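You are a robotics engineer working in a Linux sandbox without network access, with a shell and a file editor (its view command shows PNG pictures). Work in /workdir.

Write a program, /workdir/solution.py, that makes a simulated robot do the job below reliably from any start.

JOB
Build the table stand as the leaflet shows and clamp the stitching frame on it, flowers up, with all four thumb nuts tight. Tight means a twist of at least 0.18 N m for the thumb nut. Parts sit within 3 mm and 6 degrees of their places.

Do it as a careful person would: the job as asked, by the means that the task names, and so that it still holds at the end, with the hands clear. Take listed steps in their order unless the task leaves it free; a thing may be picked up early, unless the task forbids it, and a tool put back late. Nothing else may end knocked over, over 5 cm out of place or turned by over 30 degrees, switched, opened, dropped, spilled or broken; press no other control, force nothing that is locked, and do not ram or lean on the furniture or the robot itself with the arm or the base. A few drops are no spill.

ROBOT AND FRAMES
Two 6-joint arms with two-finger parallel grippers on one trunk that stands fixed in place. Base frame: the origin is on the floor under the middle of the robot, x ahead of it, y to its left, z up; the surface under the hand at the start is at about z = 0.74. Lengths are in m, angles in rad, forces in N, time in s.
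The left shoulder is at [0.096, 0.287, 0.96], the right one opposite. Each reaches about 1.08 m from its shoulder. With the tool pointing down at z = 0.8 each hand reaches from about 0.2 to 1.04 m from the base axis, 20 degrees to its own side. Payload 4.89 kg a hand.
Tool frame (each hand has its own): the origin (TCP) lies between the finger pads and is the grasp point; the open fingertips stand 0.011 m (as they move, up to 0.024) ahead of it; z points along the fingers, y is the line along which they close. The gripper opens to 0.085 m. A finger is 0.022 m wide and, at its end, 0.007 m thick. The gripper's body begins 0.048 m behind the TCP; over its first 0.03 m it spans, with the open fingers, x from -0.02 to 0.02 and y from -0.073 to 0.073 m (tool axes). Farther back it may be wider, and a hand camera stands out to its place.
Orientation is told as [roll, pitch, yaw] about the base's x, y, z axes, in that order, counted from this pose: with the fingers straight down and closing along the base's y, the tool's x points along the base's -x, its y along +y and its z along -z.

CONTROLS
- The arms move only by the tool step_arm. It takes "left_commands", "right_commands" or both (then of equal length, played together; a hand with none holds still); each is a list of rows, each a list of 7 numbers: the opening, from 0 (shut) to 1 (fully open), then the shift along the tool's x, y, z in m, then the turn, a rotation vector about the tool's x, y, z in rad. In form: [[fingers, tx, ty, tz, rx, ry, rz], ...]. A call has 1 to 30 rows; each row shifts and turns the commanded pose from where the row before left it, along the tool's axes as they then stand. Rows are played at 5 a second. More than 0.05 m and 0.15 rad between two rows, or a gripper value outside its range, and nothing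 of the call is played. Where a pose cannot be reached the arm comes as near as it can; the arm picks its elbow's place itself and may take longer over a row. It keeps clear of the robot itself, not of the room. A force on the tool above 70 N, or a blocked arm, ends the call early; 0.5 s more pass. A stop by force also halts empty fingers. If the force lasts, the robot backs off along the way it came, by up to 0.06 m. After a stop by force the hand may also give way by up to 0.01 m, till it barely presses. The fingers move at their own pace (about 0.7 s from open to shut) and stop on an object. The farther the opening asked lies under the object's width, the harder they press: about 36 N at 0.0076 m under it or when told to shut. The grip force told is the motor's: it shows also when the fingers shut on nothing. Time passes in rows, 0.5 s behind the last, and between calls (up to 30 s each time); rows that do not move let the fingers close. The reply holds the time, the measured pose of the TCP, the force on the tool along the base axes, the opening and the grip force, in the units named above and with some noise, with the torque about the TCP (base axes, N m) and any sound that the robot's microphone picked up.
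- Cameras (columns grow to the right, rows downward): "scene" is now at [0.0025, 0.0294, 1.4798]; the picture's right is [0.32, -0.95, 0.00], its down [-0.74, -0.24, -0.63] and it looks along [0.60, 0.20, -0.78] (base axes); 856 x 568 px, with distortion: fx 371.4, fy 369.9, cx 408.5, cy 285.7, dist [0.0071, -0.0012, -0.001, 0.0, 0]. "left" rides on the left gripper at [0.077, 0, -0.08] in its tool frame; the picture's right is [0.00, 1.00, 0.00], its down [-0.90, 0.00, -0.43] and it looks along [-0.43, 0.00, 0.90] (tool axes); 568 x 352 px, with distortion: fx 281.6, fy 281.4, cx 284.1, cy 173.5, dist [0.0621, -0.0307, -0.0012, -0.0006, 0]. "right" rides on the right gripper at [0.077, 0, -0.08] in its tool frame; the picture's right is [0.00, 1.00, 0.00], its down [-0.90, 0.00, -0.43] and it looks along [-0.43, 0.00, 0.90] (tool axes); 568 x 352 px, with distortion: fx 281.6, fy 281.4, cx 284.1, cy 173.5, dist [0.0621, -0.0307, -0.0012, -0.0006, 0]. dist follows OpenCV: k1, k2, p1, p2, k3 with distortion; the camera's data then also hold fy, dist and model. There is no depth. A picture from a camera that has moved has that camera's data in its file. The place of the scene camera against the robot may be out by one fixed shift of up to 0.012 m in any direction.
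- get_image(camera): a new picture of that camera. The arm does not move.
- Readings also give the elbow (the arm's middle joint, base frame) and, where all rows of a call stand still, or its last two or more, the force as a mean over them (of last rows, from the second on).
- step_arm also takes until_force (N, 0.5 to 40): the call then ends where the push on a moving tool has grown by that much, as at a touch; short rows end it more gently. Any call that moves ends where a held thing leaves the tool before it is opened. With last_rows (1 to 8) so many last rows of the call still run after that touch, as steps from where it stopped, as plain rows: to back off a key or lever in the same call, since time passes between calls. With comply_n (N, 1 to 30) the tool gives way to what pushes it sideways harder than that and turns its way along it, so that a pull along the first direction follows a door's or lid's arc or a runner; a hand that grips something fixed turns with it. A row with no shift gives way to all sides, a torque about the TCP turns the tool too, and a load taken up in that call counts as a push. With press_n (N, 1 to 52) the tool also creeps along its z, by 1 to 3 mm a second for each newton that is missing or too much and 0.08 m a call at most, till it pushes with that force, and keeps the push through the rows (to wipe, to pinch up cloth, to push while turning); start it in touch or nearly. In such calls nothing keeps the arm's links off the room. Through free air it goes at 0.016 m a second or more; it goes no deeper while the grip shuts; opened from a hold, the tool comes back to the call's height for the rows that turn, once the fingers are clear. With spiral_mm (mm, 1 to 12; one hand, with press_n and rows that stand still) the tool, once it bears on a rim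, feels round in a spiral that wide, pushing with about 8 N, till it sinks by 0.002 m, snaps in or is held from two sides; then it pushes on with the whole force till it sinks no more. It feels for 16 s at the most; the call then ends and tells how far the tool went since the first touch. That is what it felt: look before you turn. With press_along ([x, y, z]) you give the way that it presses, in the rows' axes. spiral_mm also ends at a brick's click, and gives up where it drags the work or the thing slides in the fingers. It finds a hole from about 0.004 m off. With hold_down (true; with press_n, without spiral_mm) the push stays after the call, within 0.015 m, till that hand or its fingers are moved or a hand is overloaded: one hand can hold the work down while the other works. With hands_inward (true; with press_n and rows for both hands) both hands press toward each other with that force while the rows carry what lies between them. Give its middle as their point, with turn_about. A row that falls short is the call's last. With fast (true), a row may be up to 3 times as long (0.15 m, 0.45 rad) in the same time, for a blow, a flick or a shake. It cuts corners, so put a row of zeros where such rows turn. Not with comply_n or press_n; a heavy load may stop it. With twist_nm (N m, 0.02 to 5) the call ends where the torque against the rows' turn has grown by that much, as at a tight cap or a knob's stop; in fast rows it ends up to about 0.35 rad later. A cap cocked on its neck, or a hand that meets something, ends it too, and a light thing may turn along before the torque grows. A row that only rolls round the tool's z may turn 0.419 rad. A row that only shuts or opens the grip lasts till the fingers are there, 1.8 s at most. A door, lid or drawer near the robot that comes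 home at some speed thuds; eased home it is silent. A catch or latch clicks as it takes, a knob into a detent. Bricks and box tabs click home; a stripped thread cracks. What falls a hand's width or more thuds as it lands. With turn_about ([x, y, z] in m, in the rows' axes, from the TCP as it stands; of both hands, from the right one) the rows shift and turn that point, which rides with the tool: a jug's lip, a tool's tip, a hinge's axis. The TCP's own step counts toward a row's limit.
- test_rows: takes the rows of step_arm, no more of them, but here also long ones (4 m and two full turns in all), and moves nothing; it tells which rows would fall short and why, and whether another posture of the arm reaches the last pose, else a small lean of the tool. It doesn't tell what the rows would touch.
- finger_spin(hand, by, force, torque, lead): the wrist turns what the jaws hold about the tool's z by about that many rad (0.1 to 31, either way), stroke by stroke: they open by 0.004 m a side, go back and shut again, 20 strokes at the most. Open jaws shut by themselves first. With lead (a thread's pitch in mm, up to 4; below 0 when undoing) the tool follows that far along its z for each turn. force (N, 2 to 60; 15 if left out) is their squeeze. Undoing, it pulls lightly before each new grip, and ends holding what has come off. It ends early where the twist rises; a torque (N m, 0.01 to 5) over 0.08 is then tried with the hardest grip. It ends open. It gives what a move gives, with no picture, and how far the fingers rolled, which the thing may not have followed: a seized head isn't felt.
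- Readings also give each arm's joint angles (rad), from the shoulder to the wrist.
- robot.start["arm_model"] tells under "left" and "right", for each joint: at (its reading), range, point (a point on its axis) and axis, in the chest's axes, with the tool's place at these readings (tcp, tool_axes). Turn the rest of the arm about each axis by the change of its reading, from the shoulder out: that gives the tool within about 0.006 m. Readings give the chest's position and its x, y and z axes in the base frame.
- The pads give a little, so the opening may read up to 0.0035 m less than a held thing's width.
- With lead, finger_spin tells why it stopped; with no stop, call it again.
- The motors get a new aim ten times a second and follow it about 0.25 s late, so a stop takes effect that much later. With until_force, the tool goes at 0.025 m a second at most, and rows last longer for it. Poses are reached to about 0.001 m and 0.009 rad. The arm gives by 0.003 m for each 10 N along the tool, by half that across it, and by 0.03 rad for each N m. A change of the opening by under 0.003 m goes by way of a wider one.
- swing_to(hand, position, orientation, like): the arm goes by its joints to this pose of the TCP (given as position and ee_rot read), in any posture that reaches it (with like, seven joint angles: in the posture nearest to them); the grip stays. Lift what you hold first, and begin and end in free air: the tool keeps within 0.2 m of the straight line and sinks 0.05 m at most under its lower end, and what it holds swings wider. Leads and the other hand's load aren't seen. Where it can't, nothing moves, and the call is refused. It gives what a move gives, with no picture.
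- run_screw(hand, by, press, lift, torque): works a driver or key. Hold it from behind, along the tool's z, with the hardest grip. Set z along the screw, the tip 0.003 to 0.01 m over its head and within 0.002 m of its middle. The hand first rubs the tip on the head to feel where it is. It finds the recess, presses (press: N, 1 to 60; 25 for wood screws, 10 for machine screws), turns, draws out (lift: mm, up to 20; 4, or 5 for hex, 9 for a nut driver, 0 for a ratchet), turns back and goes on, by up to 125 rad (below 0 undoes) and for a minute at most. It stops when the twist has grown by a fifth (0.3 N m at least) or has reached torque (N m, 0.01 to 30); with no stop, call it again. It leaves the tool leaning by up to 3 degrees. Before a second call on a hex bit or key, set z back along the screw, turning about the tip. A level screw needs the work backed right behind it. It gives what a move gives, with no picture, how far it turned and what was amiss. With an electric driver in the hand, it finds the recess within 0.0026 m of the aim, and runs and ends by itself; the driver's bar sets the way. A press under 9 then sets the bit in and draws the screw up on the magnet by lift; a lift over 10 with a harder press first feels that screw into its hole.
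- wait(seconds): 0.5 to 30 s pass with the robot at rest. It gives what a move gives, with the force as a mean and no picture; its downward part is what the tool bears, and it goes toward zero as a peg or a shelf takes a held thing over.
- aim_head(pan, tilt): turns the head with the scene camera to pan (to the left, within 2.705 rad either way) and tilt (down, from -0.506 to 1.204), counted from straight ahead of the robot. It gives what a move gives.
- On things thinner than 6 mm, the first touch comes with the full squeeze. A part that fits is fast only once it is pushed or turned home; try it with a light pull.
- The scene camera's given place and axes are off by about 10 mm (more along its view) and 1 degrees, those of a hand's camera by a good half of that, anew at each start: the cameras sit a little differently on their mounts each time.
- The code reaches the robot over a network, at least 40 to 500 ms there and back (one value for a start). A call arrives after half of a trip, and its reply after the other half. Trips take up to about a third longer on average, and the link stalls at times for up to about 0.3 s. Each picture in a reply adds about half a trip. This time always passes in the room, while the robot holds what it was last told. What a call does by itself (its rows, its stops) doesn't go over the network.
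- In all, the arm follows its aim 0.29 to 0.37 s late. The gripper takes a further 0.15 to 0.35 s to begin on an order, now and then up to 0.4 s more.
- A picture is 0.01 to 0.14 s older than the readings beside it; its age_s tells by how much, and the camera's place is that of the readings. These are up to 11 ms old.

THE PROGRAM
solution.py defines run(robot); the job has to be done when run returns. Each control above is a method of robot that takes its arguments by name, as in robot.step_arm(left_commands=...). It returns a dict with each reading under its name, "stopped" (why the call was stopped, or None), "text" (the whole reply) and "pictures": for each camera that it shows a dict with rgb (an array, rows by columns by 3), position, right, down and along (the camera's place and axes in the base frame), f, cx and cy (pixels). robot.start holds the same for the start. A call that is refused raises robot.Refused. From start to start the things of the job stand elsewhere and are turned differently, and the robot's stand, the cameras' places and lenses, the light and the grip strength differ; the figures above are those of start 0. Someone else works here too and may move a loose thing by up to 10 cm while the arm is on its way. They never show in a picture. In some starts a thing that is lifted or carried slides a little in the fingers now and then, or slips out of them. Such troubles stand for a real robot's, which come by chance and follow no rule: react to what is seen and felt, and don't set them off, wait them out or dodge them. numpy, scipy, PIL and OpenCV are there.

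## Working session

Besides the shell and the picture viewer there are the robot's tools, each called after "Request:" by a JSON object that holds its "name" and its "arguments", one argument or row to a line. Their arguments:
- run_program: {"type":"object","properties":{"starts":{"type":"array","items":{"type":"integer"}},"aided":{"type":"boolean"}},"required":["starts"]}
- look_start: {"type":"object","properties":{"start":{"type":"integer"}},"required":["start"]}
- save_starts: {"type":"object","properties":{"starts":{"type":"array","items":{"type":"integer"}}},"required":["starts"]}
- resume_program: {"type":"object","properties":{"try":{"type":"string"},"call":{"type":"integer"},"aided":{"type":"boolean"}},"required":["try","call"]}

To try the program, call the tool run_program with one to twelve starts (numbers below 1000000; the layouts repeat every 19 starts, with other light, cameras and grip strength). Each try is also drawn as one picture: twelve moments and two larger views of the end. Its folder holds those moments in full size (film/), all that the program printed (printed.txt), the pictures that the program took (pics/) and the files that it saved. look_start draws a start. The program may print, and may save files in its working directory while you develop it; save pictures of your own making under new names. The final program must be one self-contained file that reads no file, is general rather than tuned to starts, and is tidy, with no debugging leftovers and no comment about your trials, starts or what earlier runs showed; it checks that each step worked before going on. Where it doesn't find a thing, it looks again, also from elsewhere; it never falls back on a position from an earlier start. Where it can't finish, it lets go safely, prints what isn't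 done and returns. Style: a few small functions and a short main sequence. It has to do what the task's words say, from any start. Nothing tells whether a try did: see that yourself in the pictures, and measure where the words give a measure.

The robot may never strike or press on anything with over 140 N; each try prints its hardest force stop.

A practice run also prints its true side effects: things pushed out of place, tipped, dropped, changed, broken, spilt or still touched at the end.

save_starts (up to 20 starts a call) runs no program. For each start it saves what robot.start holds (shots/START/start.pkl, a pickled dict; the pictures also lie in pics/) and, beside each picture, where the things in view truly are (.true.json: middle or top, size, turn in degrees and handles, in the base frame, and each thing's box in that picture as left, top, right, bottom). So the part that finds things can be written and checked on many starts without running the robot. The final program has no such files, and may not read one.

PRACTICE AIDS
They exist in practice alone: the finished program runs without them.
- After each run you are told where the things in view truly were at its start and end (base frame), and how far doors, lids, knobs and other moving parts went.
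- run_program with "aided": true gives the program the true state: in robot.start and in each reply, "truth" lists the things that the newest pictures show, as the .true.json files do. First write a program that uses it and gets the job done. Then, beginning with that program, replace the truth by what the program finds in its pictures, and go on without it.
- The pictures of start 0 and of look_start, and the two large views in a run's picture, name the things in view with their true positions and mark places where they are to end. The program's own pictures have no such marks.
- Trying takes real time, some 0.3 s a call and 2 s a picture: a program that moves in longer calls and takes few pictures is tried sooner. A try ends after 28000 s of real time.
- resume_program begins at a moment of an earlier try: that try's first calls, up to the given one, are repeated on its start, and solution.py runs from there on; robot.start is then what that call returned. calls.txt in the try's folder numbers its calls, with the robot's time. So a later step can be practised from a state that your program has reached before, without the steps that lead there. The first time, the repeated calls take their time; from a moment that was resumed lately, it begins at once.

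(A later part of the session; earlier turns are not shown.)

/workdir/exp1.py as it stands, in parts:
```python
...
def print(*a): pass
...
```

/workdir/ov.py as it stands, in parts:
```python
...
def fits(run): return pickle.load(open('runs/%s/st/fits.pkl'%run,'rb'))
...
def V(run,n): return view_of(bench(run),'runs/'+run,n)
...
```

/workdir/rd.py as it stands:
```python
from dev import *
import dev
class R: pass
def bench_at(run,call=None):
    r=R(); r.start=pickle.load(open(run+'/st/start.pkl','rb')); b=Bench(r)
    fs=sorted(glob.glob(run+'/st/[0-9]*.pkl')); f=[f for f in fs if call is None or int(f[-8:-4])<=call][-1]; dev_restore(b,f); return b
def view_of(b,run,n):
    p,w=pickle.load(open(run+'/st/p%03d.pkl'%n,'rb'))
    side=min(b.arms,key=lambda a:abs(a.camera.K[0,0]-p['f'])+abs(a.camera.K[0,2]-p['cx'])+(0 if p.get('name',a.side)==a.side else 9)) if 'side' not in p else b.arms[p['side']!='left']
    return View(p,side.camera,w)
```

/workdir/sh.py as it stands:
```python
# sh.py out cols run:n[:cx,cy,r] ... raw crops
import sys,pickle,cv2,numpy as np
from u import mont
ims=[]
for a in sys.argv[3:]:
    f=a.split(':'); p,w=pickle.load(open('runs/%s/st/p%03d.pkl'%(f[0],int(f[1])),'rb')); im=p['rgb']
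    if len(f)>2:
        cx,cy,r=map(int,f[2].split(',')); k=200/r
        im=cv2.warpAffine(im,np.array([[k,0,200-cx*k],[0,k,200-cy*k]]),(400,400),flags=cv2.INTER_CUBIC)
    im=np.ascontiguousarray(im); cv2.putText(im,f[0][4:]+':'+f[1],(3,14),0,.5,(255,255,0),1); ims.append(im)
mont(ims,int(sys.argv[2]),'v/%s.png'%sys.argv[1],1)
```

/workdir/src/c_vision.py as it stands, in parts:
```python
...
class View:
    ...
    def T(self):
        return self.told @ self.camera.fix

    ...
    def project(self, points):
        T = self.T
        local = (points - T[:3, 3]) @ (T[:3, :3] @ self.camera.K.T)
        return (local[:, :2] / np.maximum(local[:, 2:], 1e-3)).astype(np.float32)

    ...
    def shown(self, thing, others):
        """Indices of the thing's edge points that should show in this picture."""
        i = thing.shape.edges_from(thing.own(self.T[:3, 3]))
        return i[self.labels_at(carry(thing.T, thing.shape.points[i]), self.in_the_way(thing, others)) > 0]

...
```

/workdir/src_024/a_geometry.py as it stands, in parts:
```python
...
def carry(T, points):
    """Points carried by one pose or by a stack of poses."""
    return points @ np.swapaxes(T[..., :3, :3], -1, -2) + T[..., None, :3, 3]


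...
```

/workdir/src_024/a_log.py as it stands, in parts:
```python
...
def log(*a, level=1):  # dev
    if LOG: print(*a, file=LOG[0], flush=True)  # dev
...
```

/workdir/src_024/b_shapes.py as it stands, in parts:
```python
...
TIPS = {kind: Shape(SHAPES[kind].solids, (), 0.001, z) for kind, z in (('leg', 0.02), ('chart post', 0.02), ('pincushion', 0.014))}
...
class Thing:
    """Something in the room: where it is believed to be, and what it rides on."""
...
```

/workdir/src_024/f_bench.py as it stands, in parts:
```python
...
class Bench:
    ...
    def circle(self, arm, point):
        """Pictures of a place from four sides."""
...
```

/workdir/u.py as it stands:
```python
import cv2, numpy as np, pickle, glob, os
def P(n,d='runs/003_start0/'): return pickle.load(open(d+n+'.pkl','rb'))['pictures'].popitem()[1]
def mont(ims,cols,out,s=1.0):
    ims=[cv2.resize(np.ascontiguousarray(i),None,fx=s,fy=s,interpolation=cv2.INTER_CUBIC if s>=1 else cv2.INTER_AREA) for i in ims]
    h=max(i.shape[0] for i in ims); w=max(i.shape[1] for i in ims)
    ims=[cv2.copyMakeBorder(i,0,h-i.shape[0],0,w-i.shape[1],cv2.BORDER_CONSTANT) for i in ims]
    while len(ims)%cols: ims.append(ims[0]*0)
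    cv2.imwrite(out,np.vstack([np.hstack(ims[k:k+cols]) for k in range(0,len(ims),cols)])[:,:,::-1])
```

```bash
cd /workdir && for s in 317; do echo "#### $s"; grep -v 'mount \[\|miss\|review\|travel\| pic \|====\|recall\|peck\|lower\|borne\|  seat\|  stand\|  tip\|stopped stopped in row.*changed' runs/026_start$s/log.txt | cut -c1-220 | tail -62; done
```

```text
#### 317
    spin [781.6, 100.3, 915.3, 179.9, 0.2, 176.9] [ 0.1  0.6 -0.1] 0.0383 842.7 ['fingers rolled: 15.499', 'strokes: 7']
  placed thumb nut 0.79 [0.7, 1.2, 0.0, 0.0, 0.0, 0.0] of 0.79 0.8
visit toe clamp 1.67 left
  gripped 23.9 of 24.0 [-0.2  0.7 -0.4] 860.5 42.5
visit thumb nut 0.19 left
  gripped 25.9 of 25.5 [-0.4  0.1  0. ] 882.0 42.0
TW 0.19 False by 3.00 [-0.3 -0.2  0. ] 0.02
  gripped 25.6 of 25.5 [ 0.1  0.3 -0.2] 898.0 43.1
   stopped stopped in row 22 (left hand): the torque grew by the amount asked; the commanded pose is now the me [ 2.2 -0.4  0.5] [781.5, 99.4, 916.6, -179.9, -0.1, 133.5] 0.0256
TW 0.19 True by 2.06 [ 2.2 -0.4  0.5] -0.14
  gripped 25.9 of 25.5 [-0.9  0.1  0.4] 911.7 42.6
   stopped stopped in row 3 (left hand): the torque grew by the amount asked; the commanded pose is now the mea [ 1.7  0.4 -0.3] [781.9, 99.7, 916.7, 179.9, -0.1, -118.9] 0.0255
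TW 0.27 True by 0.19 [ 1.7  0.4 -0.3] -0.12
thumb nut [-115.0, 97.0, 148.0, 0.0, 0.0, 0.0] True 0.33 left [561.0, -181.2, 738.5, 0.0, 0.0, -15.6] [-0.0, -0.0, 29.0, 180.0, 0.0, -90.0] 0.043 
  seen 0.78 [0.2, -0.1, 0.0, 0.0, 0.0, -0.0]
  gripped 25.5 of 25.5 [ 0.1  0.6 -0.8] 930.3 42.8
  in hand 0.76 [0.3, 0.1, 0.0, -0.0, -0.0, -0.0] of 0.76 0.76 0.76
    on stud [-0.58  0.06  6.2 ] [-0.2  0.3  4.4]
    spin [785.6, 329.3, 919.5, -179.4, -0.3, -169.2] [ 0.3  0.  -0.3] 0.0389 1008.1 ['fingers rolled: 15.499', 'strokes: 7']
    spin [785.4, 328.9, 915.7, -179.7, -1.2, -168.9] [ 0.7 -0.2  0.2] 0.0389 1074.1 ['fingers rolled: 15.499', 'strokes: 7']
  placed thumb nut 0.78 [-0.3, -0.5, 0.0, 0.0, 0.0, 0.0] of 0.78 0.8
visit toe clamp 1.63 left
  gripped 24.1 of 24.0 [-0.5  0.2  0.4] 1087.4 42.7
visit thumb nut 0.19 left
  gripped 26.3 of 25.5 [0.4 1.2 0.2] 1112.7 42.9
TW 0.19 False by 3.00 [ 0.  -0.9  0.5] 0.05
  gripped 25.7 of 25.5 [-0.6  0.   0.2] 1128.6 42.6
   stopped stopped in row 22 (left hand): the torque grew by the amount asked; the commanded pose is now the me [ 0.2 -0.5  0. ] [785.7, 329.6, 916.5, -179.8, 0.1, 150.9] 0.0257
TW 0.19 True by 2.07 [ 0.2 -0.5  0. ] -0.15
  gripped 26.0 of 25.5 [-0.7  0.   0.9] 1142.0 42.2
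   stopped stopped in row 3 (left hand): the torque grew by the amount asked; the commanded pose is now the mea [ 0.8  1.5 -0.7] [785.5, 329.7, 916.7, -180.0, 0.1, -98.7] 0.026
TW 0.27 True by 0.15 [ 0.8  1.5 -0.7] -0.3
thumb nut [115.0, -97.0, 148.0, 0.0, 0.0, 0.0] False 0.8 left [618.2, 32.4, 738.5, 0.0, 0.0, 29.0] [2.3, -0.0, 30.3, 171.5, -8.5, -134.4] 0.043 [610.0, -22.0, 738.5, 0.0, 0.0, -75.0]
  seen 0.77 [0.3, 0.1, 0.0, 0.0, 0.0, 0.0]
  gripped 26.1 of 25.5 [ 0.6 -0.2 -0.6] 1166.5 42.3
DROP thumb nut [605.9, -19.1, 835.4, 179.9, 12.2, 150.6]
SETBACK dev drop
  search thumb nut 9 2 [(0.74, [606.0, 23.0, 755.0, 180.0, 0.0, -3.0])]
thumb nut [115.0, -97.0, 148.0, 0.0, 0.0, 0.0] False 1.67 left [606.4, 22.7, 754.9, 180.0, 0.0, -2.8] [7.8, -0.0, 23.2, -26.6, -37.8, 39.2] 0.043 [559.4, 19.1, 751.4, 90.0, 60.0, 180.0]
  seen 0.72 [0.0, 0.2, 0.0, 0.0, 0.0, 0.0]
  gripped 0.0 of 25.5 [-0.9  0.3  0.7] 1236.8 30.5
SETBACK the thumb nut is not in the grip
  search thumb nut 9 2 [(0.75, [614.0, 26.0, 755.0, 180.0, 0.0, -11.0])]
thumb nut [115.0, -97.0, 148.0, 0.0, 0.0, 0.0] False 1.64 left [613.9, 26.4, 754.9, 180.0, 0.0, -10.9] [7.8, -0.0, 23.2, -45.0, 0.0, 90.0] 0.043 [559.4, 19.1, 751.4, 90.0, 0.0, 180.0]
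  seen 0.57 [0.1, -0.2, 0.0, 0.0, 0.0, 0.0]
  gripped 0.3 of 25.5 [ 0.3 -1.3  3.9] 1293.8 33.3
SETBACK the thumb nut is not in the grip
  search thumb nut 9 2 [(0.71, [615.0, 35.0, 755.0, 180.0, 0.0, -3.0])]
thumb nut [115.0, -97.0, 148.0, 0.0, 0.0, 0.0] False 1.64 left [614.5, 34.7, 754.9, 180.0, 0.0, -2.6] [7.8, 0.0, 23.2, -14.5, -43.1, 20.8] 0.043 [559.4, 19.1, 751.4, 90.0, 75.0, 180.0]
  seen 0.63 [-0.1, 0.3, 0.0, 0.0, 0.0, 0.0]
  gripped 0.0 of 25.5 [-0.6  0.  -0.7] 1354.2 31.2
SETBACK the thumb nut is not in the grip
  search thumb nut 9 2 [(0.75, [626.0, 36.0, 755.0, 180.0, 0.0, -3.0])]
thumb nut [115.0, -97.0, 148.0, 0.0, 0.0, 0.0] False 1.64 left [625.6, 36.2, 754.9, 180.0, 0.0, -3.0] [-7.8, 0.0, 23.2, -45.0, 0.0, -90.0] 0.043 [559.4, 19.1, 751.4, 90.0, 0.0, 180.0]
  seen 0.7 [0.0, -1.2, 0.0, 0.0, 0.0, 0.0]
  gripped 0.0 of 25.5 [-0.3 -1.1  2.5] 1405.0 32.8
SETBACK the thumb nut is not in the grip
  search thumb nut 9 2 [(0.77, [626.0, 45.0, 755.0, 180.0, 0.0, 5.0])]
thumb nut [115.0, -97.0, 148.0, 0.0, 0.0, 0.0] False 1.74 right [626.0, 44.8, 754.9, 180.0, 0.0, 5.1] [7.8, -0.0, 23.2, -44.0, 10.5, 100.7] 0.043 [601.8, -22.0, 751.4, 90.0, -15.0, 90.0]
  seen 0.55 [0.4, -1.3, 0.0, 0.0, 0.0, 0.0]
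  gripped 0.3 of 25.5 [-0.6 -0.5  2.1] 1469.2 32.8
SETBACK the thumb nut is not in the grip
```

```bash
cd /workdir; grep -l "slipped out\|left the tool" runs/*/log.txt | wc -l; for f in $(grep -l "slipped out\|left the tool" runs/*/log.txt); do echo "## $f $(tail -1 $(dirname $f)/printed.txt | cut -c1-60)"; grep -v 'mount \[\|miss\|review\|travel\| pic \|====\|recall' $f | grep -B1 -A2 "left the tool" | cut -c1-30,95-230 | grep -v '^--' | head -0; grep -v 'mount \[\|miss\|review\|travel\| pic \|====\|recall' $f | grep -A2 "left the tool" | sed 's/stopped stopped in//; s/the held thing left the tool; the commanded pose is now the measured o//' | cut -c1-170; done
```

```text
17
## runs/012_start8/log.txt not done: the card could not be fitted
    row 5 (right hand): the held thing left the tool; the commanded pose is now the measured  [-0.1 -0.3  1.1] [732.0, -137.6, 941.1, 180.0, -0.1, 90.2] 0.0001
SETBACK the right arm was stopped: stopped in row 5 (right hand): ne 1390.3
  search chart post 11 [(0.51, [732.0, -136.0, 738.0, 0.0, 0.0, -91.0])]
  search post rack 11 []
## runs/013_start16/log.txt the stand is built and the frame is clamped
    row 7 (left hand):  [ 0.9 -0.2 -0.3] [864.0, 509.3, 973.8, -179.8, -0.1, 50.7] 0.0002
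SETBACK the side bar slipped out
   TEXT step_arm ["left joints allow a turn about the tool's z of: [0.524, -5.585]"]
## runs/013_start2/log.txt not done: thumb nut, thumb nut, thumb nut, thumb nut, chart 
    row 9 (left hand):  [ 0.2 -0.4 -0.2] [598.7, 452.2, 920.4, -179.9, -0.3, 58.3] 0.0
SETBACK the side bar slipped out
   TEXT step_arm ["left joints allow a turn about the tool's z of: [0.524, -5.411]"]
## runs/013_start25/log.txt not done: leg, side bar, side bar, frame, toe clamp, toe cla
## runs/018_start50/log.txt the stand is built and the frame is clamped
    row 8 (left hand):  [ 1.2  0.7 -1.6] [827.3, 522.9, 900.8, 179.8, 0.4, -13.5] 0.0
SETBACK the side bar slipped out
  search side bar 2 [(0.86, [832.0, 560.0, 740.0, 0.0, 0.0, -85.0])]
--
    row 5 (left hand):  [-0.2  0.2  0.1] [847.4, 561.1, 795.2, 179.7, -0.1, 4.9] 0.0
SETBACK the side bar slipped out
  search side bar 2 [(0.86, [831.0, 563.0, 740.0, 0.0, 0.0, -86.0])]
## runs/020_start2/log.txt 
    row 5 (left hand):  [-0.5  0.6 -0.1] [332.5, -88.3, 798.8, -179.9, 0.3, -91.0] 0.0
SETBACK the thumb nut slipped out
  search thumb nut 2 [(0.76, [336.0, -89.0, 739.0, 0.0, 0.0, 3.0])]
## runs/022_start2/log.txt the stand is built and the frame is clamped
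    row 3 (left hand):  [-0.8  0.6  2.6] [673.5, 385.4, 927.4, 179.8, 0.1, -113.2] 0.0178
TW  eased [ 0.43  1.63 10.08] [-0.8  0.6  2.6] 0.0178 [ 0.02 -0.01  0.01]
    row 4 (left hand): the torque grew by the amount asked; the commanded pose is now the mea [1.1 0.2 4. ] [675.5, 385.7, 927.8, -180.0, 0.4, -118.1] 0.0178
## runs/022_start44/log.txt the stand is built and the frame is clamped
    row 1 (left hand):  [ 0.3 -0.2  0.1] [677.0, 93.7, 927.2, -179.5, 0.8, 169.0] 0.0328
thumb nut [-115.0, 97.0, 148.0, 0.0, 0.0, 0.0] True 0.34 left [419.1, 17.3, 738.3, 0.0, 0.0, 5.1] [-0.0, 0.0, 29.0, -180.0, 0.0, -135.0] 0.043 
  seen 0.69 [-0.4, 0.7, 0.0, 0.0, 0.0, -0.0]
--
    row 1 (left hand):  [-0.6  0.1 -1. ] [482.6, 325.7, 932.2, -179.9, 0.1, -169.0] 0.0177
chart post [0.0, 122.0, 7.0, 0.0, 0.0, 0.0] True 0.17 left [731.2, -34.6, 743.3, 0.0, 0.0, -90.2] [15.6, 0.0, 166.4, 180.0, -6.0, 180.0] 0.032 
  seen 0.86 [0.2, -0.5, 0.0, 0.0, 0.0, 0.3]
## runs/022_start47/log.txt the stand is built and the frame is clamped
    row 1 (left hand):  [-0.6 -0.6  0.9] [679.5, 92.4, 928.0, -179.5, 0.8, 169.3] 0.0165
thumb nut [-115.0, 97.0, 148.0, 0.0, 0.0, 0.0] True 0.31 left [382.3, 34.1, 738.8, 0.0, 0.0, -3.8] [-0.0, -0.0, 29.0, 180.0, 0.0, -90.0] 0.043 
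  seen 0.71 [-0.6, -0.8, 0.0, 0.0, 0.0, -0.0]
--
    row 1 (left hand):  [-0.1  0.3 -0.4] [482.7, 325.2, 932.3, -179.6, 0.3, -169.2] 0.0181
chart post [0.0, 122.0, 7.0, 0.0, 0.0, 0.0] True 0.17 left [730.8, -35.4, 743.8, 0.0, 0.0, -90.1] [15.6, 0.0, 166.4, 180.0, -6.0, 180.0] 0.032 
  seen 0.83 [0.6, 0.3, 0.0, 0.0, 0.0, -0.1]
## runs/022_start48/log.txt the stand is built and the frame is clamped
    row 3 (left hand):  [ 0.1  0.3 -0.1] [767.9, 319.6, 903.8, -179.7, -0.3, -178.6] 0.0002
SETBACK the leg slipped out
  search leg 2 [(0.77, [731.0, 293.0, 773.0, 90.0, 0.0, -117.0])]
--
    row 9 (left hand):  [-1.3 -0.3  0.9] [735.4, 503.1, 864.3, -179.8, 0.1, -79.7] 0.0001
SETBACK the side bar slipped out
  search side bar 2 [(0.87, [759.0, 572.0, 740.0, 0.0, 0.0, -133.0])]
--
    row 2 (left hand):  [0.3 0.5 1.6] [775.1, 86.2, 927.9, 179.7, 0.5, -137.8] 0.018
TW  eased [-0.07  0.86 10.32] [0.3 0.5 1.6] 0.018 [ 0.01 -0.02  0.01]
    row 5 (left hand): the torque grew by the amount asked; the commanded pose is now the mea [2.2 1.4 4.1] [777.3, 85.5, 927.7, 179.9, 0.9, -143.8] 0.0177
--
    row 5 (left hand):  [-4.2  0.3  5.1] [779.6, 80.6, 907.8, -177.6, 1.3, -143.9] 0.0582
TW top 0.018 45 0.31 dyaw 0.098 [ 4.43 -4.74 -9.78] [-4.2  0.3  5.1] 0.0582 stopped in row 5 (left hand): the held thing left 
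    row 9 (left hand): the force on the tool changed by as much as was asked; the commanded p [-0.4  0.2  0. ] [776.0, 85.3, 927.7, 179.9, 0.0, -138.5] 0.0179
--
    row 3 (left hand):  [ 2.2 -0.8  6. ] [777.2, 84.6, 911.9, -179.1, 0.2, -138.4] 0.0296
TW  eased [ 2.03 -0.74 -5.68] [ 2.2 -0.8  6. ] 0.0296 [-0.04 -0.01  0.  ]
    row 9 (left hand):  [-3.4  2.1  5.9] [781.3, 82.1, 909.3, -177.5, 1.4, -149.5] 0.0503
TW top 0.018 45 0.24 dyaw 0.193 [ 6.13 -3.24 -8.28] [-3.4  2.1  5.9] 0.0503 stopped in row 9 (left hand): the held thing left 
    row 9 (left hand): the force on the tool changed by as much as was asked; the commanded p [ 0.8 -0.9  0.5] [775.3, 86.1, 927.9, -179.9, -0.2, -138.2] 0.0174
--
    row 3 (left hand):  [ 2.2 -3.8  4.7] [581.2, 81.0, 895.5, -179.3, 0.3, -146.7] 0.0719
TW top 0.021 45 0.18 dyaw 0.061 [ -0.45  -0.74 -22.08] [ 2.2 -3.8  4.7] 0.0719 stopped in row 3 (left hand): the held thing left 
    row 3 (left hand):  [0.1 1.1 0.5] [578.8, 82.8, 932.1, -179.7, 0.2, -146.7] 0.0217
SETBACK the left arm was stopped: stopped in row 3 (left hand): ne
visit toe clamp 1.62 left
  stand 0.66 309 [0.82, 0.24, 0.0, 0.0, 0.0, -0.17]
--
    row 1 (left hand):  [0.1 0.2 0.7] [580.7, 82.5, 927.8, 179.9, 0.1, 165.3] 0.0183
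    row 7 (left hand): the force on the tool changed by as much as was asked; the commanded p [ 0.3 -0.8  1.5] [581.5, 80.6, 927.8, 179.8, 0.2, -143.5] 0.0179
TW  press [-0.29 -0.78 10.22] [ 0.11 -1.08  9.92] [-5.5  1.7 42.4] 0.0193
--
    row 5 (left hand):  [ 1.7 -0.5  5.1] [579.3, 310.2, 927.8, -179.9, 0.2, -126.0] 0.018
TW top 0.018 45 0.35 dyaw 0.099 [ 1.74 -0.81 10.22] [ 1.7 -0.5  5.1] 0.018 stopped in row 5 (left hand): the held thing left 
    row 8 (left hand): the force on the tool changed by as much as was asked; the commanded p [0.1 0.1 0.1] [577.3, 310.9, 927.6, 179.9, -0.1, -120.1] 0.018
## runs/022_start52/log.txt the stand is built and the frame is clamped
    row 1 (left hand):  [-0.7 -0.4  3.3] [744.9, 151.0, 928.3, -179.6, 1.0, 174.8] 0.0168
    row 9 (left hand): the force on the tool changed by as much as was asked; the commanded p [ 0.3 -0.1  0.9] [742.6, 150.8, 928.2, -180.0, 0.2, -133.8] 0.0177
TW  press [-0.06 -0.56 10.82] [-0.06 -0.66 10.32] [-5.8  0.8 39.9] 0.0205
--
    row 1 (left hand):  [-0.7 -0.1  1.1] [746.4, 381.0, 928.3, -179.5, 0.6, -165.9] 0.0138
    row 8 (left hand): the force on the tool changed by as much as was asked; the commanded p [-0.3  0.   0.8] [745.5, 381.0, 927.9, -179.8, -0.1, -114.8] 0.0177
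TW  press [ 0.86 -0.55 10.52] [ 1.26 -0.65 10.12] [-5.1 -1.5 42.7] 0.02
--
    row 1 (left hand):  [-0.2  0.5  0.3] [550.0, 384.2, 931.2, -179.8, 0.0, -162.7] 0.0172
chart post [0.0, 122.0, 7.0, 0.0, 0.0, 0.0] True 0.17 left [777.4, 30.5, 744.3, 0.0, 0.0, -89.9] [15.6, 0.0, 166.4, 180.0, -6.0, 180.0] 0.032 
  seen 0.84 [0.8, -0.2, 0.0, 0.0, 0.0, 0.1]
## runs/023_start100/log.txt TypeError: dev_drop.<locals>.part() got an unexpected keywor
    row 5 (left hand):  [-0.1  0.  -0.6] [649.4, -116.8, 1015.4, -179.8, -0.2, -87.9] 0.0001
SETBACK the leg slipped out
## runs/023_start102/log.txt not done: side bar, frame, toe clamp, toe clamp, toe clamp, 
    row 12 (left hand): the held thing left the tool; the commanded pose is now the measured  [-0.7  0.2  0. ] [526.6, 299.7, 964.5, 180.0, -0.2, 94.6] 0.0
SETBACK the side bar slipped out
  search side bar 11 []
## runs/023_start105/log.txt not done: chart post, card
    row 8 (left hand):  [ 0.2  0.2 -0.4] [530.5, 388.2, 950.8, -179.6, -0.8, 85.2] 0.0002
SETBACK the frame slipped out
  search frame 2 [(0.77, [479.0, 497.0, 739.0, 0.0, 0.0, -97.0])]
## runs/023_start106/log.txt not done: side bar, frame, toe clamp, toe clamp, toe clamp, 
    row 7 (left hand):  [-0.2  0.  -0.3] [586.6, -1.9, 940.7, 179.9, 0.2, -80.4] 0.0003
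SETBACK the leg slipped out
leg [115.0, -97.0, 7.0, 0.0, 0.0, 0.0] True 0.0 left [585.8, -2.3, 744.1, 0.0, 0.0, -83.8] [-0.0, 0.0, 103.1, 180.0, 0.0, 180.0] 0.042 
## runs/023_start2/log.txt the stand is built and the frame is clamped
    row 9 (left hand):  [-0.6  0.1  0.2] [435.2, 339.9, 912.1, -180.0, -0.2, -130.9] 0.0
SETBACK the thumb nut slipped out
  search thumb nut 2 [(0.65, [395.0, 306.0, 739.0, 0.0, 0.0, 5.0])]
## runs/026_start312/log.txt the stand is built and the frame is clamped
    row 9 (left hand):  [-0.6  0.9 -0.2] [453.7, 368.5, 960.3, -179.4, -0.5, 90.1] 0.0001
SETBACK the frame slipped out
  search frame 3 2 [(0.83, [466.0, 457.0, 739.0, 0.0, 0.0, -85.0])]
```

```bash
cd /workdir && for s in 301 309 311 314 304 312; do echo "## $s"; grep -n ' pic ' runs/026_start$s/log.txt | tail -1; done; grep -n ' pic \|DROP\|nudge' runs/026_start301/log.txt | awk '/DROP/{f=1} f' | head -8;  grep -n ' pic \|DROP\|nudge' runs/026_start309/log.txt | awk '/DROP/{f=1} f' | head -6; grep -n ' pic \|DROP\|^side bar' runs/026_start312/log.txt | awk '/DROP side/{f++} f>1' | head -24; grep -v 'mount \[\|miss\|review\|travel\| pic \|====\|recall' runs/026_start311/log.txt | cut -c1-200 | awk '/^chart post/{f=1} f' | head -40
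```

```text
## 301
783:      pic 112 call 287
## 309
1826:      pic 217 call 566
## 311
1091:      pic 130 call 604
## 314
694:      pic 105 call 258
## 304
1258:      pic 180 call 655
## 312
1263:      pic 154 call 701
210:DROP leg [740.8, 60.9, 1036.3, -179.9, 0.1, -146.3]
216:      pic 33 call 99
220:      pic 34 call 101
224:      pic 35 call 103
228:      pic 36 call 105
254:      pic 37 call 108
258:      pic 38 call 110
262:      pic 39 call 112
164:DROP leg [661.3, -63.4, 1039.1, -179.9, -0.1, -109.6]
170:      pic 28 call 82
174:      pic 29 call 84
178:      pic 30 call 86
182:      pic 31 call 88
218:      pic 32 call 91
449:DROP side bar [719.6, 394.9, 1038.2, 136.0, -5.2, -34.3]
455:      pic 61 call 219
459:      pic 62 call 221
463:      pic 63 call 223
467:      pic 64 call 225
472:side bar [-120.0, 0.0, 112.0, 0.0, 0.0, 180.0] True 0.61 left [728.4, 390.6, 738.7, 0.0, 0.0, -91.7] [-15.0, 0.0, 25.8, 180.0, 0.0, 90.0] 0.057 
476:      pic 65 call 228
484:      pic 66 call 234
499:      pic 67 call 245
506:      pic 68 call 247
518:      pic 69 call 256
522:      pic 70 call 258
526:      pic 71 call 260
530:      pic 72 call 262
539:      pic 73 call 265
547:      pic 74 call 270
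572:      pic 75 call 291
597:      pic 76 call 312
618:      pic 77 call 326
630:      pic 78 call 334
637:      pic 79 call 336
645:      pic 80 call 341
655:      pic 81 call 347
662:      pic 82 call 350
chart post [0.0, 122.0, 7.0, 0.0, 0.0, 0.0] True 0.17 left [741.6, 7.8, 744.5, 0.0, 0.0, -92.7] [15.6, 0.0, 166.4, 180.0, -6.0, 180.0] 0.032 
  seen 0.84 [-0.4, -0.2, 0.0, 0.0, 0.0, -0.1]
  gripped 14.0 of 14.0 [-0.6  0.9 -0.7] 1679.3 32.5
  stand 0.53 303 [-0.33, 0.35, 0.0, 0.0, 0.0, 0.26]
  in hand 0.73 [0.9, 0.2, 0.0, -0.0, -0.0, -0.0] of 0.73
  tip 0.26 44 [-0.38 -0.    0.04]
  seat 0.53 90 [0.16, -0.21, 0.0, 0.0, 0.0, -0.02]
   stopped stopped in row 21 (left hand): the force on the tool changed by as much as was asked; the commanded  [ 0.2  0.  -0.9] [604.8, 378.6, 926.9, -179.8, 6.3, -174.4] 0.014
    slide -1.8 [ 0.7 -0.2 -0.3] True 1693.2
    peck 0 [1.55, 0.16, 16.31, -0.11, 0.1, -0.07] F [ 0.   1.  15.6] M [-0.02  0.22 -0.01] 1697.3
    peck 1 [0.65, 0.76, 16.1, -0.11, 0.1, -0.07] F [-1.3  0.2 16.1] M [-0.07  0.23 -0.05] 1700.5
    peck 2 [1.55, -0.24, 16.1, -0.12, 0.16, -0.07] F [-1.5 -0.2 13.3] M [-0.04  0.16  0.  ] 1703.6
    peck 3 [2.95, 1.26, 15.9, -0.12, 0.16, -0.07] F [-1.1  0.2 14.3] M [0.03 0.2  0.01] 1706.7
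    peck 4 [-1.45, 0.06, 16.0, -0.12, 0.16, -0.07] F [-1.  -0.1 13.3] M [ 0.02  0.23 -0.01] 1709.8
    peck 5 [4.05, 0.56, 15.7, -0.17, 0.1, -0.08] F [-0.7 -0.2 13.2] M [-0.08  0.19  0.  ] 1713.0
    spiral [0.75, 0.86, 14.81, 0.04, -0.28, 1.26] [0.7 0.  8. ] 1732.8 ["left joints allow a turn about the tool's z of: [2.967, -2.967]", 'the left tool went since the first touch: [-0.0005, 0.0002, 
  stand 0.51 297 [0.25, 0.0, 0.0, 0.0, 0.0, 0.03]
  in hand 0.72 [-1.6, -0.0, 0.0, 0.1, 1.3, -0.0] of 0.62 0.72
  tip 0.2 52 [ 4.07 -0.28 -0.53]
  seat 0.54 90 [0.14, -0.14, 0.0, 0.0, 0.0, -0.03]
   stopped stopped in row 21 (left hand): the force on the tool changed by as much as was asked; the commanded  [-1.  -0.5  0.3] [602.9, 379.9, 926.9, 179.9, 7.3, -174.2] 0.014
    slide -2.0 [-0.6 -0.4  0.9] True 1742.2
    peck 0 [2.15, -0.49, 14.77, -0.05, 0.03, 0.09] F [ 0.2  0.5 13.1] M [ 0.04  0.15 -0.01] 1746.3
    peck 1 [-0.55, 0.31, 14.87, -0.22, 0.01, 0.18] F [-0.7 -0.7 11. ] M [0.04 0.18 0.01] 1749.5
    peck 2 [0.05, -0.59, 14.87, -0.26, -0.11, 0.12] F [-0.1  0.5  9.8] M [0.  0.1 0. ] 1752.6
    peck 3 [1.85, 2.01, 14.57, -0.15, -0.04, 0.08] F [-1.2 -0.1 11.1] M [0.04 0.07 0.02] 1755.7
    peck 4 [-2.15, 0.41, 14.67, -0.21, -0.11, 0.18] F [-0.8  0.1 11.7] M [-0.03  0.23  0.  ] 1758.8
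    peck 5 [3.05, 0.71, 14.47, -0.21, -0.11, 0.18] F [-0.9 -0.2 14.5] M [-0.02  0.14  0.01] 1762.0
    spiral [1.05, 0.01, 13.17, 0.14, -0.13, 0.34] [-1.2  1.1 10.4] 1781.8 ["left joints allow a turn about the tool's z of: [2.967, -3.142]", 'the left tool went since the first touch: [0.0013, -0.000
  stand 0.55 305 [-0.14, 0.18, 0.0, 0.0, 0.0, -0.0]
  in hand 0.73 [-1.5, 0.0, -0.0, 0.1, 3.4, 0.2] of 0.6 0.73
  tip 0.4 52 [ 0.38 -0.06 -0.06]
  seat 0.45 92 [0.17, -0.19, 0.0, 0.0, 0.0, -0.03]
   stopped stopped in row 22 (left hand): the force on the tool changed by as much as was asked; the commanded  [-0.3 -0.2  0.9] [599.6, 379.8, 924.9, -179.9, 10.8, -174.4] 0.016
    slide -3.9 [0.2 0.1 1.5] True 1791.1
  stand 0.45 300 [0.34, -0.27, 0.0, 0.0, 0.0, 0.06]
  in hand 0.69 [0.5, 0.0, 0.0, 0.1, 3.0, 0.1] of 0.58 0.69
  tip 0.34 52 [ 1.21 -0.06 -0.21]
  seat 0.41 96 [0.11, -0.07, 0.0, 0.0, 0.0, -0.01]
   stopped stopped in row 21 (left hand): the force on the tool changed by as much as was asked; the commanded  [-0.5  0.4  1.1] [602.6, 379.2, 924.9, 179.6, 10.9, -174.5] 0.016
```

```bash
cd /workdir && cat ov.py; grep -n ' pic \|^chart post\|^card\|  tip\|placed thumb' runs/026_start311/log.txt | awk '/chart post/{f=1} f' | cut -c1-100; grep -h "  tip" runs/02[2346]*/log.txt | awk '{print $2,$3}' | sort -n | awk '{printf "%s/%s ",$1,$2}' | cut -c1-2500
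```

```text
# overlays from fits.pkl
from t8 import *
def fits(run): return pickle.load(open('runs/%s/st/fits.pkl'%run,'rb'))
_b={}
def bench(run):
    if run not in _b: _b[run]=bench_at('runs/'+run)
    return _b[run]
def V(run,n): return view_of(bench(run),'runs/'+run,n)
if __name__=='__main__':
    ims=[]
    for a in sys.argv[2:]:
        run,n,*w=a.split(':'); v=V(run,int(n)); f=[f for f in fits(run) if f[0]==int(n)][0]
        t=Thing(f[1],f[2+int(w[0] if w else 1)]); im=zoom(v,t,400,int(w[1]) if len(w)>1 else 10); cv2.putText(im,a[4:],(3,14),0,.5,(255,255,0),1); ims.append(im)
    mont(ims,int(sys.argv[1]),'v/s.png',1)
918:chart post [0.0, 122.0, 7.0, 0.0, 0.0, 0.0] True 0.17 left [741.6, 7.8, 744.5, 0.0, 0.0, -92.7] 
922:      pic 114 call 492
930:      pic 115 call 497
933:  tip 0.26 44 [-0.38 -0.    0.04]
955:      pic 116 call 517
958:  tip 0.2 52 [ 4.07 -0.28 -0.53]
980:      pic 117 call 537
983:  tip 0.4 52 [ 0.38 -0.06 -0.06]
991:      pic 118 call 542
994:  tip 0.34 52 [ 1.21 -0.06 -0.21]
1016:      pic 119 call 562
1019:  tip 0.41 54 [ 0.05 -0.06 -0.01]
1030:      pic 120 call 571
1033:card [0.0, 122.0, 152.0, 0.0, 0.0, 0.0] True 0.2 left [735.2, -127.1, 747.5, 0.0, 0.0, -93.2] [
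1037:      pic 121 call 573
1045:      pic 122 call 578
1061:      pic 123 call 589
1065:      pic 124 call 591
1069:      pic 125 call 593
1073:      pic 126 call 595
1079:      pic 127 call 598
1083:      pic 128 call 600
1087:      pic 129 call 602
1091:      pic 130 call 604
1105:  placed thumb nut 0.16 [1.1, -0.2, 0.0, 0.0, 0.0, -0.0] of 0.16 0.16
1106:  placed thumb nut 0.27 [2.7, 0.7, 0.0, 0.0, 0.0, -0.0] of 0.27 0.27
1107:  placed thumb nut 0.38 [0.6, 0.3, 0.0, 0.0, 0.0, -0.0] of 0.38 0.46
1108:  placed thumb nut 0.73 [-0.3, 0.1, 0.0, 0.0, 0.0, -0.0] of 0.73 0.74
1109:  placed thumb nut 0.68 [0.6, -0.4, 0.0, 0.0, 0.0, -0.0] of 0.68 0.7
1110:  placed thumb nut 0.77 [0.6, 0.1, 0.0, 0.0, 0.0, -0.0] of 0.77 0.77
0.0/0 0.0/0 0.0/0 0.0/0 0.0/0 0.0/0 0.0/0 0.0/0 0.0/0 0.0/0 0.0/0 0.0/0 0.0/0 0.0/0 0.0/0 0.0/0 0.0/0 0.0/0 0.0/0 0.0/0 0.0/0 0.0/0 0.0/0 0.0/0 0.0/0 0.0/0 0.0/0 0.0/0 0.0/0 0.0/0 0.0/0 0.13/60 0.14/62 0.15/60 0.17/0 0.18/93 0.19/96 0.2/50 0.2/52 0.2/96 0.22/21 0.24/44 0.25/52 0.26/44 0.26/52 0.29/62 0.32/52 0.32/52 0.34/52 0.34/52 0.36/50 0.37/52 0.37/58 0.38/91 0.38/91 0.39/91 0.39/91 0.39/91 0.4/52 0.4/62 0.4/62 0.41/54 0.41/60 0.41/60 0.41/62 0.41/62 0.41/62 0.42/60 0.42/60 0.42/62 0.42/62 0.43/60 0.43/62 0.43/62 0.43/62 0.43/62 0.43/62 0.44/58 0.44/58 0.44/60 0.44/60 0.44/60 0.44/60 0.44/60 0.44/60 0.45/60 0.45/60 0.45/62 0.45/62 0.45/77 0.46/58 0.46/60 0.46/60 0.46/60 0.46/60 0.46/60 0.46/60 0.46/60 0.46/60 0.46/62 0.47/60 0.47/60 0.47/62 0.47/62 0.47/62 0.47/62 0.49/16 0.49/60 0.49/62 0.5/60 0.5/60 0.5/60 0.5/62 0.5/62 0.51/58 0.51/58 0.51/58 0.51/58 0.51/60 0.51/62 0.51/62 0.51/62 0.52/56 0.52/58 0.52/58 0.52/62 0.52/66 0.53/58 0.53/60 0.53/62 0.53/62 0.54/60 0.54/62 0.54/64 0.55/0 0.55/58 0.55/62 0.55/62 0.55/62 0.56/60 0.56/62 0.56/62 0.56/67 0.57/60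 0.57/60 0.57/60 0.57/62 0.57/62 0.57/62 0.57/64 0.57/64 0.57/78 0.58/68 0.58/76 0.59/58 0.59/60 0.59/62 0.59/62 0.59/62 0.59/64 0.6/60 0.6/62 0.6/62 0.6/62 0.6/62 0.61/0 0.61/62 0.61/64 0.62/62 0.62/62 0.62/62 0.62/68 0.62/72 0.63/58 0.63/62 0.63/62 0.63/62 0.64/62 0.64/64 0.65/15 0.65/62 0.65/62 0.66/64 0.66/64 0.67/34 0.67/56 0.67/56 0.67/62 0.67/70 0.68/62 0.68/62 0.68/62 0.69/62 0.69/62 0.69/62 0.69/78 0.7/76 0.71/21 0.72/48 0.72/78 0.73/33 0.73/62 0.74/58 0.74/60 0.75/23 0.75/76 0.77/29 0.77/57 0.78/32 0.8/36 
```

```bash
cd /workdir && python sh.py a 2 026_start301:33 026_start301:35 026_start309:28 026_start309:30 026_start312:65 026_start312:66
```

```text
(no output)
```

View /workdir/v/a.png

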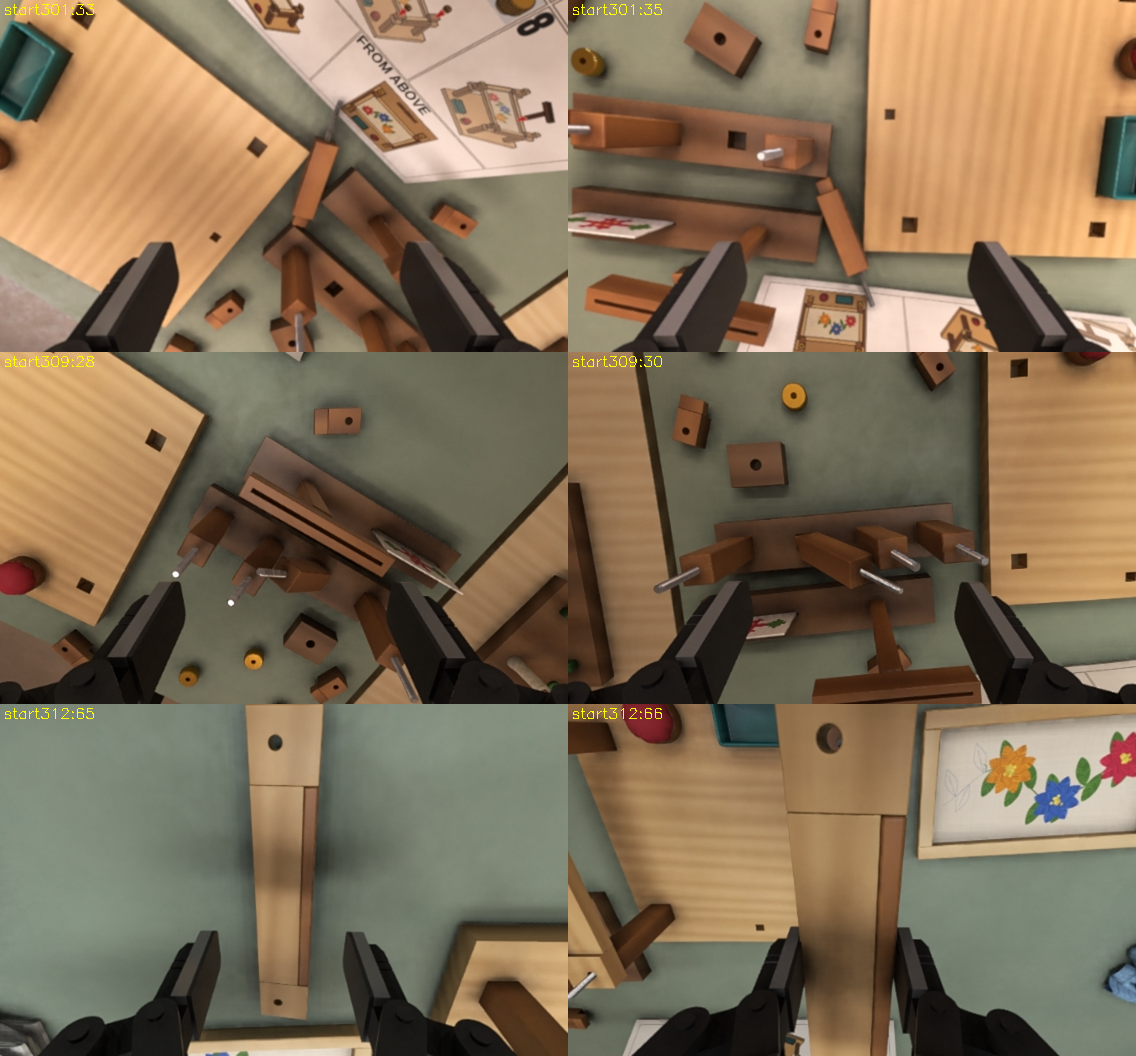

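```bash
cd /workdir && cat > st2.py <<'E'
import glob,re,sys,collections
kinds=['dish','pincushion','leg','side bar','frame','toe clamp','thumb nut','chart post','card']
res=collections.defaultdict(list)
for f in sorted(glob.glob('runs/%s_start*/log.txt'%sys.argv[1])):
    cur=None
    def flush(ok):
        if cur: res[cur['k']].append((f.split('/')[1].replace('_start',':'),cur['a'],cur['p'],cur['s'],ok))
    for l in open(f):
        k=next((k for k in kinds if l.startswith(k+' [')),None)
        if k: cur={'k':k,'a':0,'p':0,'s':0} if ' True ' in l else None
        elif cur:
            if l.startswith('    peck 0'): cur['a']+=1
            if l.startswith('    peck'): cur['p']+=1
            if l.startswith('    on stud'): cur['a']+=1; cur['p']+=1
            if l.startswith('    spiral'): cur['s']+=1
            if l.startswith('  placed'): flush(True); cur=None
            elif l.startswith('SETBACK'):
                if cur['a']: flush(False)
                cur=None
for k in kinds:
    r=res[k]; print(k,len(r),'pecks',sorted(collections.Counter(x[2] for x in r).items()))
    print('     ',[x for x in r if x[1]>1 or not x[4]])
E
python st2.py '02[2346]'; python st2.py '018' | grep -A1 post
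```

```text
dish 40 pecks [(1, 37), (3, 1), (4, 1), (6, 1)]
      []
pincushion 37 pecks [(1, 23), (2, 4), (3, 4), (4, 4), (6, 2)]
      []
leg 128 pecks [(1, 119), (2, 6), (3, 1), (4, 1), (24, 1)]
      [('023:107', 4, 24, 4, False)]
side bar 59 pecks [(1, 50), (2, 3), (3, 4), (7, 1), (17, 1)]
      [('026:303', 2, 17, 0, True)]
frame 28 pecks [(1, 19), (2, 2), (3, 2), (4, 1), (5, 1), (6, 1), (17, 1), (25, 1)]
      [('023:48', 2, 2, 0, True), ('026:306', 2, 17, 0, True), ('026:312', 4, 25, 0, True)]
toe clamp 84 pecks [(1, 68), (2, 6), (3, 2), (4, 4), (6, 1), (7, 1), (8, 1), (19, 1)]
      [('026:303', 2, 7, 1, True), ('026:305', 3, 8, 1, True), ('026:305', 4, 19, 3, False), ('026:305', 1, 4, 0, False)]
thumb nut 76 pecks [(1, 76)]
      []
chart post 15 pecks [(1, 12), (2, 1), (6, 1), (19, 1)]
      [('026:311', 4, 19, 3, True)]
card 15 pecks [(1, 15)]
      []
chart post 7 pecks [(1, 6), (17, 1)]
      [('018:42', 3, 17, 2, True)]
```

```bash
cd /workdir && export OMP_NUM_THREADS=1 OPENBLAS_NUM_THREADS=1 && cat t8.py | head -30; python - <<'E'
from ov import *
run='026_start311'
ims=[]
for n in (115,116,117,119):
    v=V(run,n); fs=[f for f in fits(run) if f[0]==n]
    t=Thing(fs[1][1],fs[1][2],TIPS['chart post'])
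    c=v.project(t.T[None,:3,3])[0]; print(n,c)
    k=8; M=np.array([[k,0,200-c[0]*k],[0,k,200-c[1]*k]])
    im=cv2.warpAffine(np.clip(v.image,0,255).astype(np.uint8),M,(400,400),flags=cv2.INTER_CUBIC); ims.append(im.copy())
    i=v.shown(t,()); p=v.project(carry(t.T,t.shape.points[i]))
    for q in p: cv2.circle(im,tuple(int(x) for x in M@np.r_[q,1]),1,(0,255,0),-1)
    ims.append(im)
mont(ims,4,'v/s.png',1)
E
```

```text
from rd import *
def zoom(v,t,size=440,pad=10):
    uv=v.project(t.skin); c=(uv.min(0)+uv.max(0))/2; r=np.ptp(uv,axis=0).max()/2+pad; k=size/2/r
    im=cv2.warpAffine(np.clip(v.image,0,255).astype('uint8'),np.array([[k,0,size/2-c[0]*k],[0,k,size/2-c[1]*k]]),(size,size),flags=cv2.INTER_CUBIC)
    for p in (v.project(carry(t.T,t.shape.points[v.shown(t,[])]))-c)*k+size/2: cv2.circle(im,(int(round(p[0])),int(round(p[1]))),1,(0,255,255),-1)
    return im
if __name__=='__main__':
  ims=[]
  for s,n,kind,call,hold in ((0,24,'pincushion',56,None),(0,25,'pincushion',56,(0,0,41.1,180,0,-90)),(8,25,'pincushion',57,(0,0,41.1,180,0,-30)),(0,21,'dish',42,None),(0,22,'dish',42,(0,0,33.4,180,0,0)),(13,27,'leg',71,None),(13,28,'leg',71,(0,0,107.1,180,0,0)),(13,32,'leg',71,(0,0,107.1,180,0,0)),(13,37,'leg',120,None)):
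    run='runs/011_start%d'%s; b=bench_at(run,call); v=view_of(b,run,n)
    if hold: t=Thing(kind,v.tool@pose(np.array(hold[:3])/1e3,Rotation.from_euler('xyz',hold[3:],degrees=True).as_rotvec()))
    else: t=min((t for t in b.known() if t.kind==kind),key=lambda t:norm(t.middle-v.tool[:3,3]))
    fit(t,[v],(.003,.003,0,0,0,.02),(),(8,6,4,3,2,2)); print(kind,likeness(t,[v])); ims.append(zoom(v,t))
  mont(ims,3,'v/s.png',1)
115 [281.51 110.51]
116 [281.28 107.94]
117 [280.89  98.35]
119 [280.57  94.73]
```

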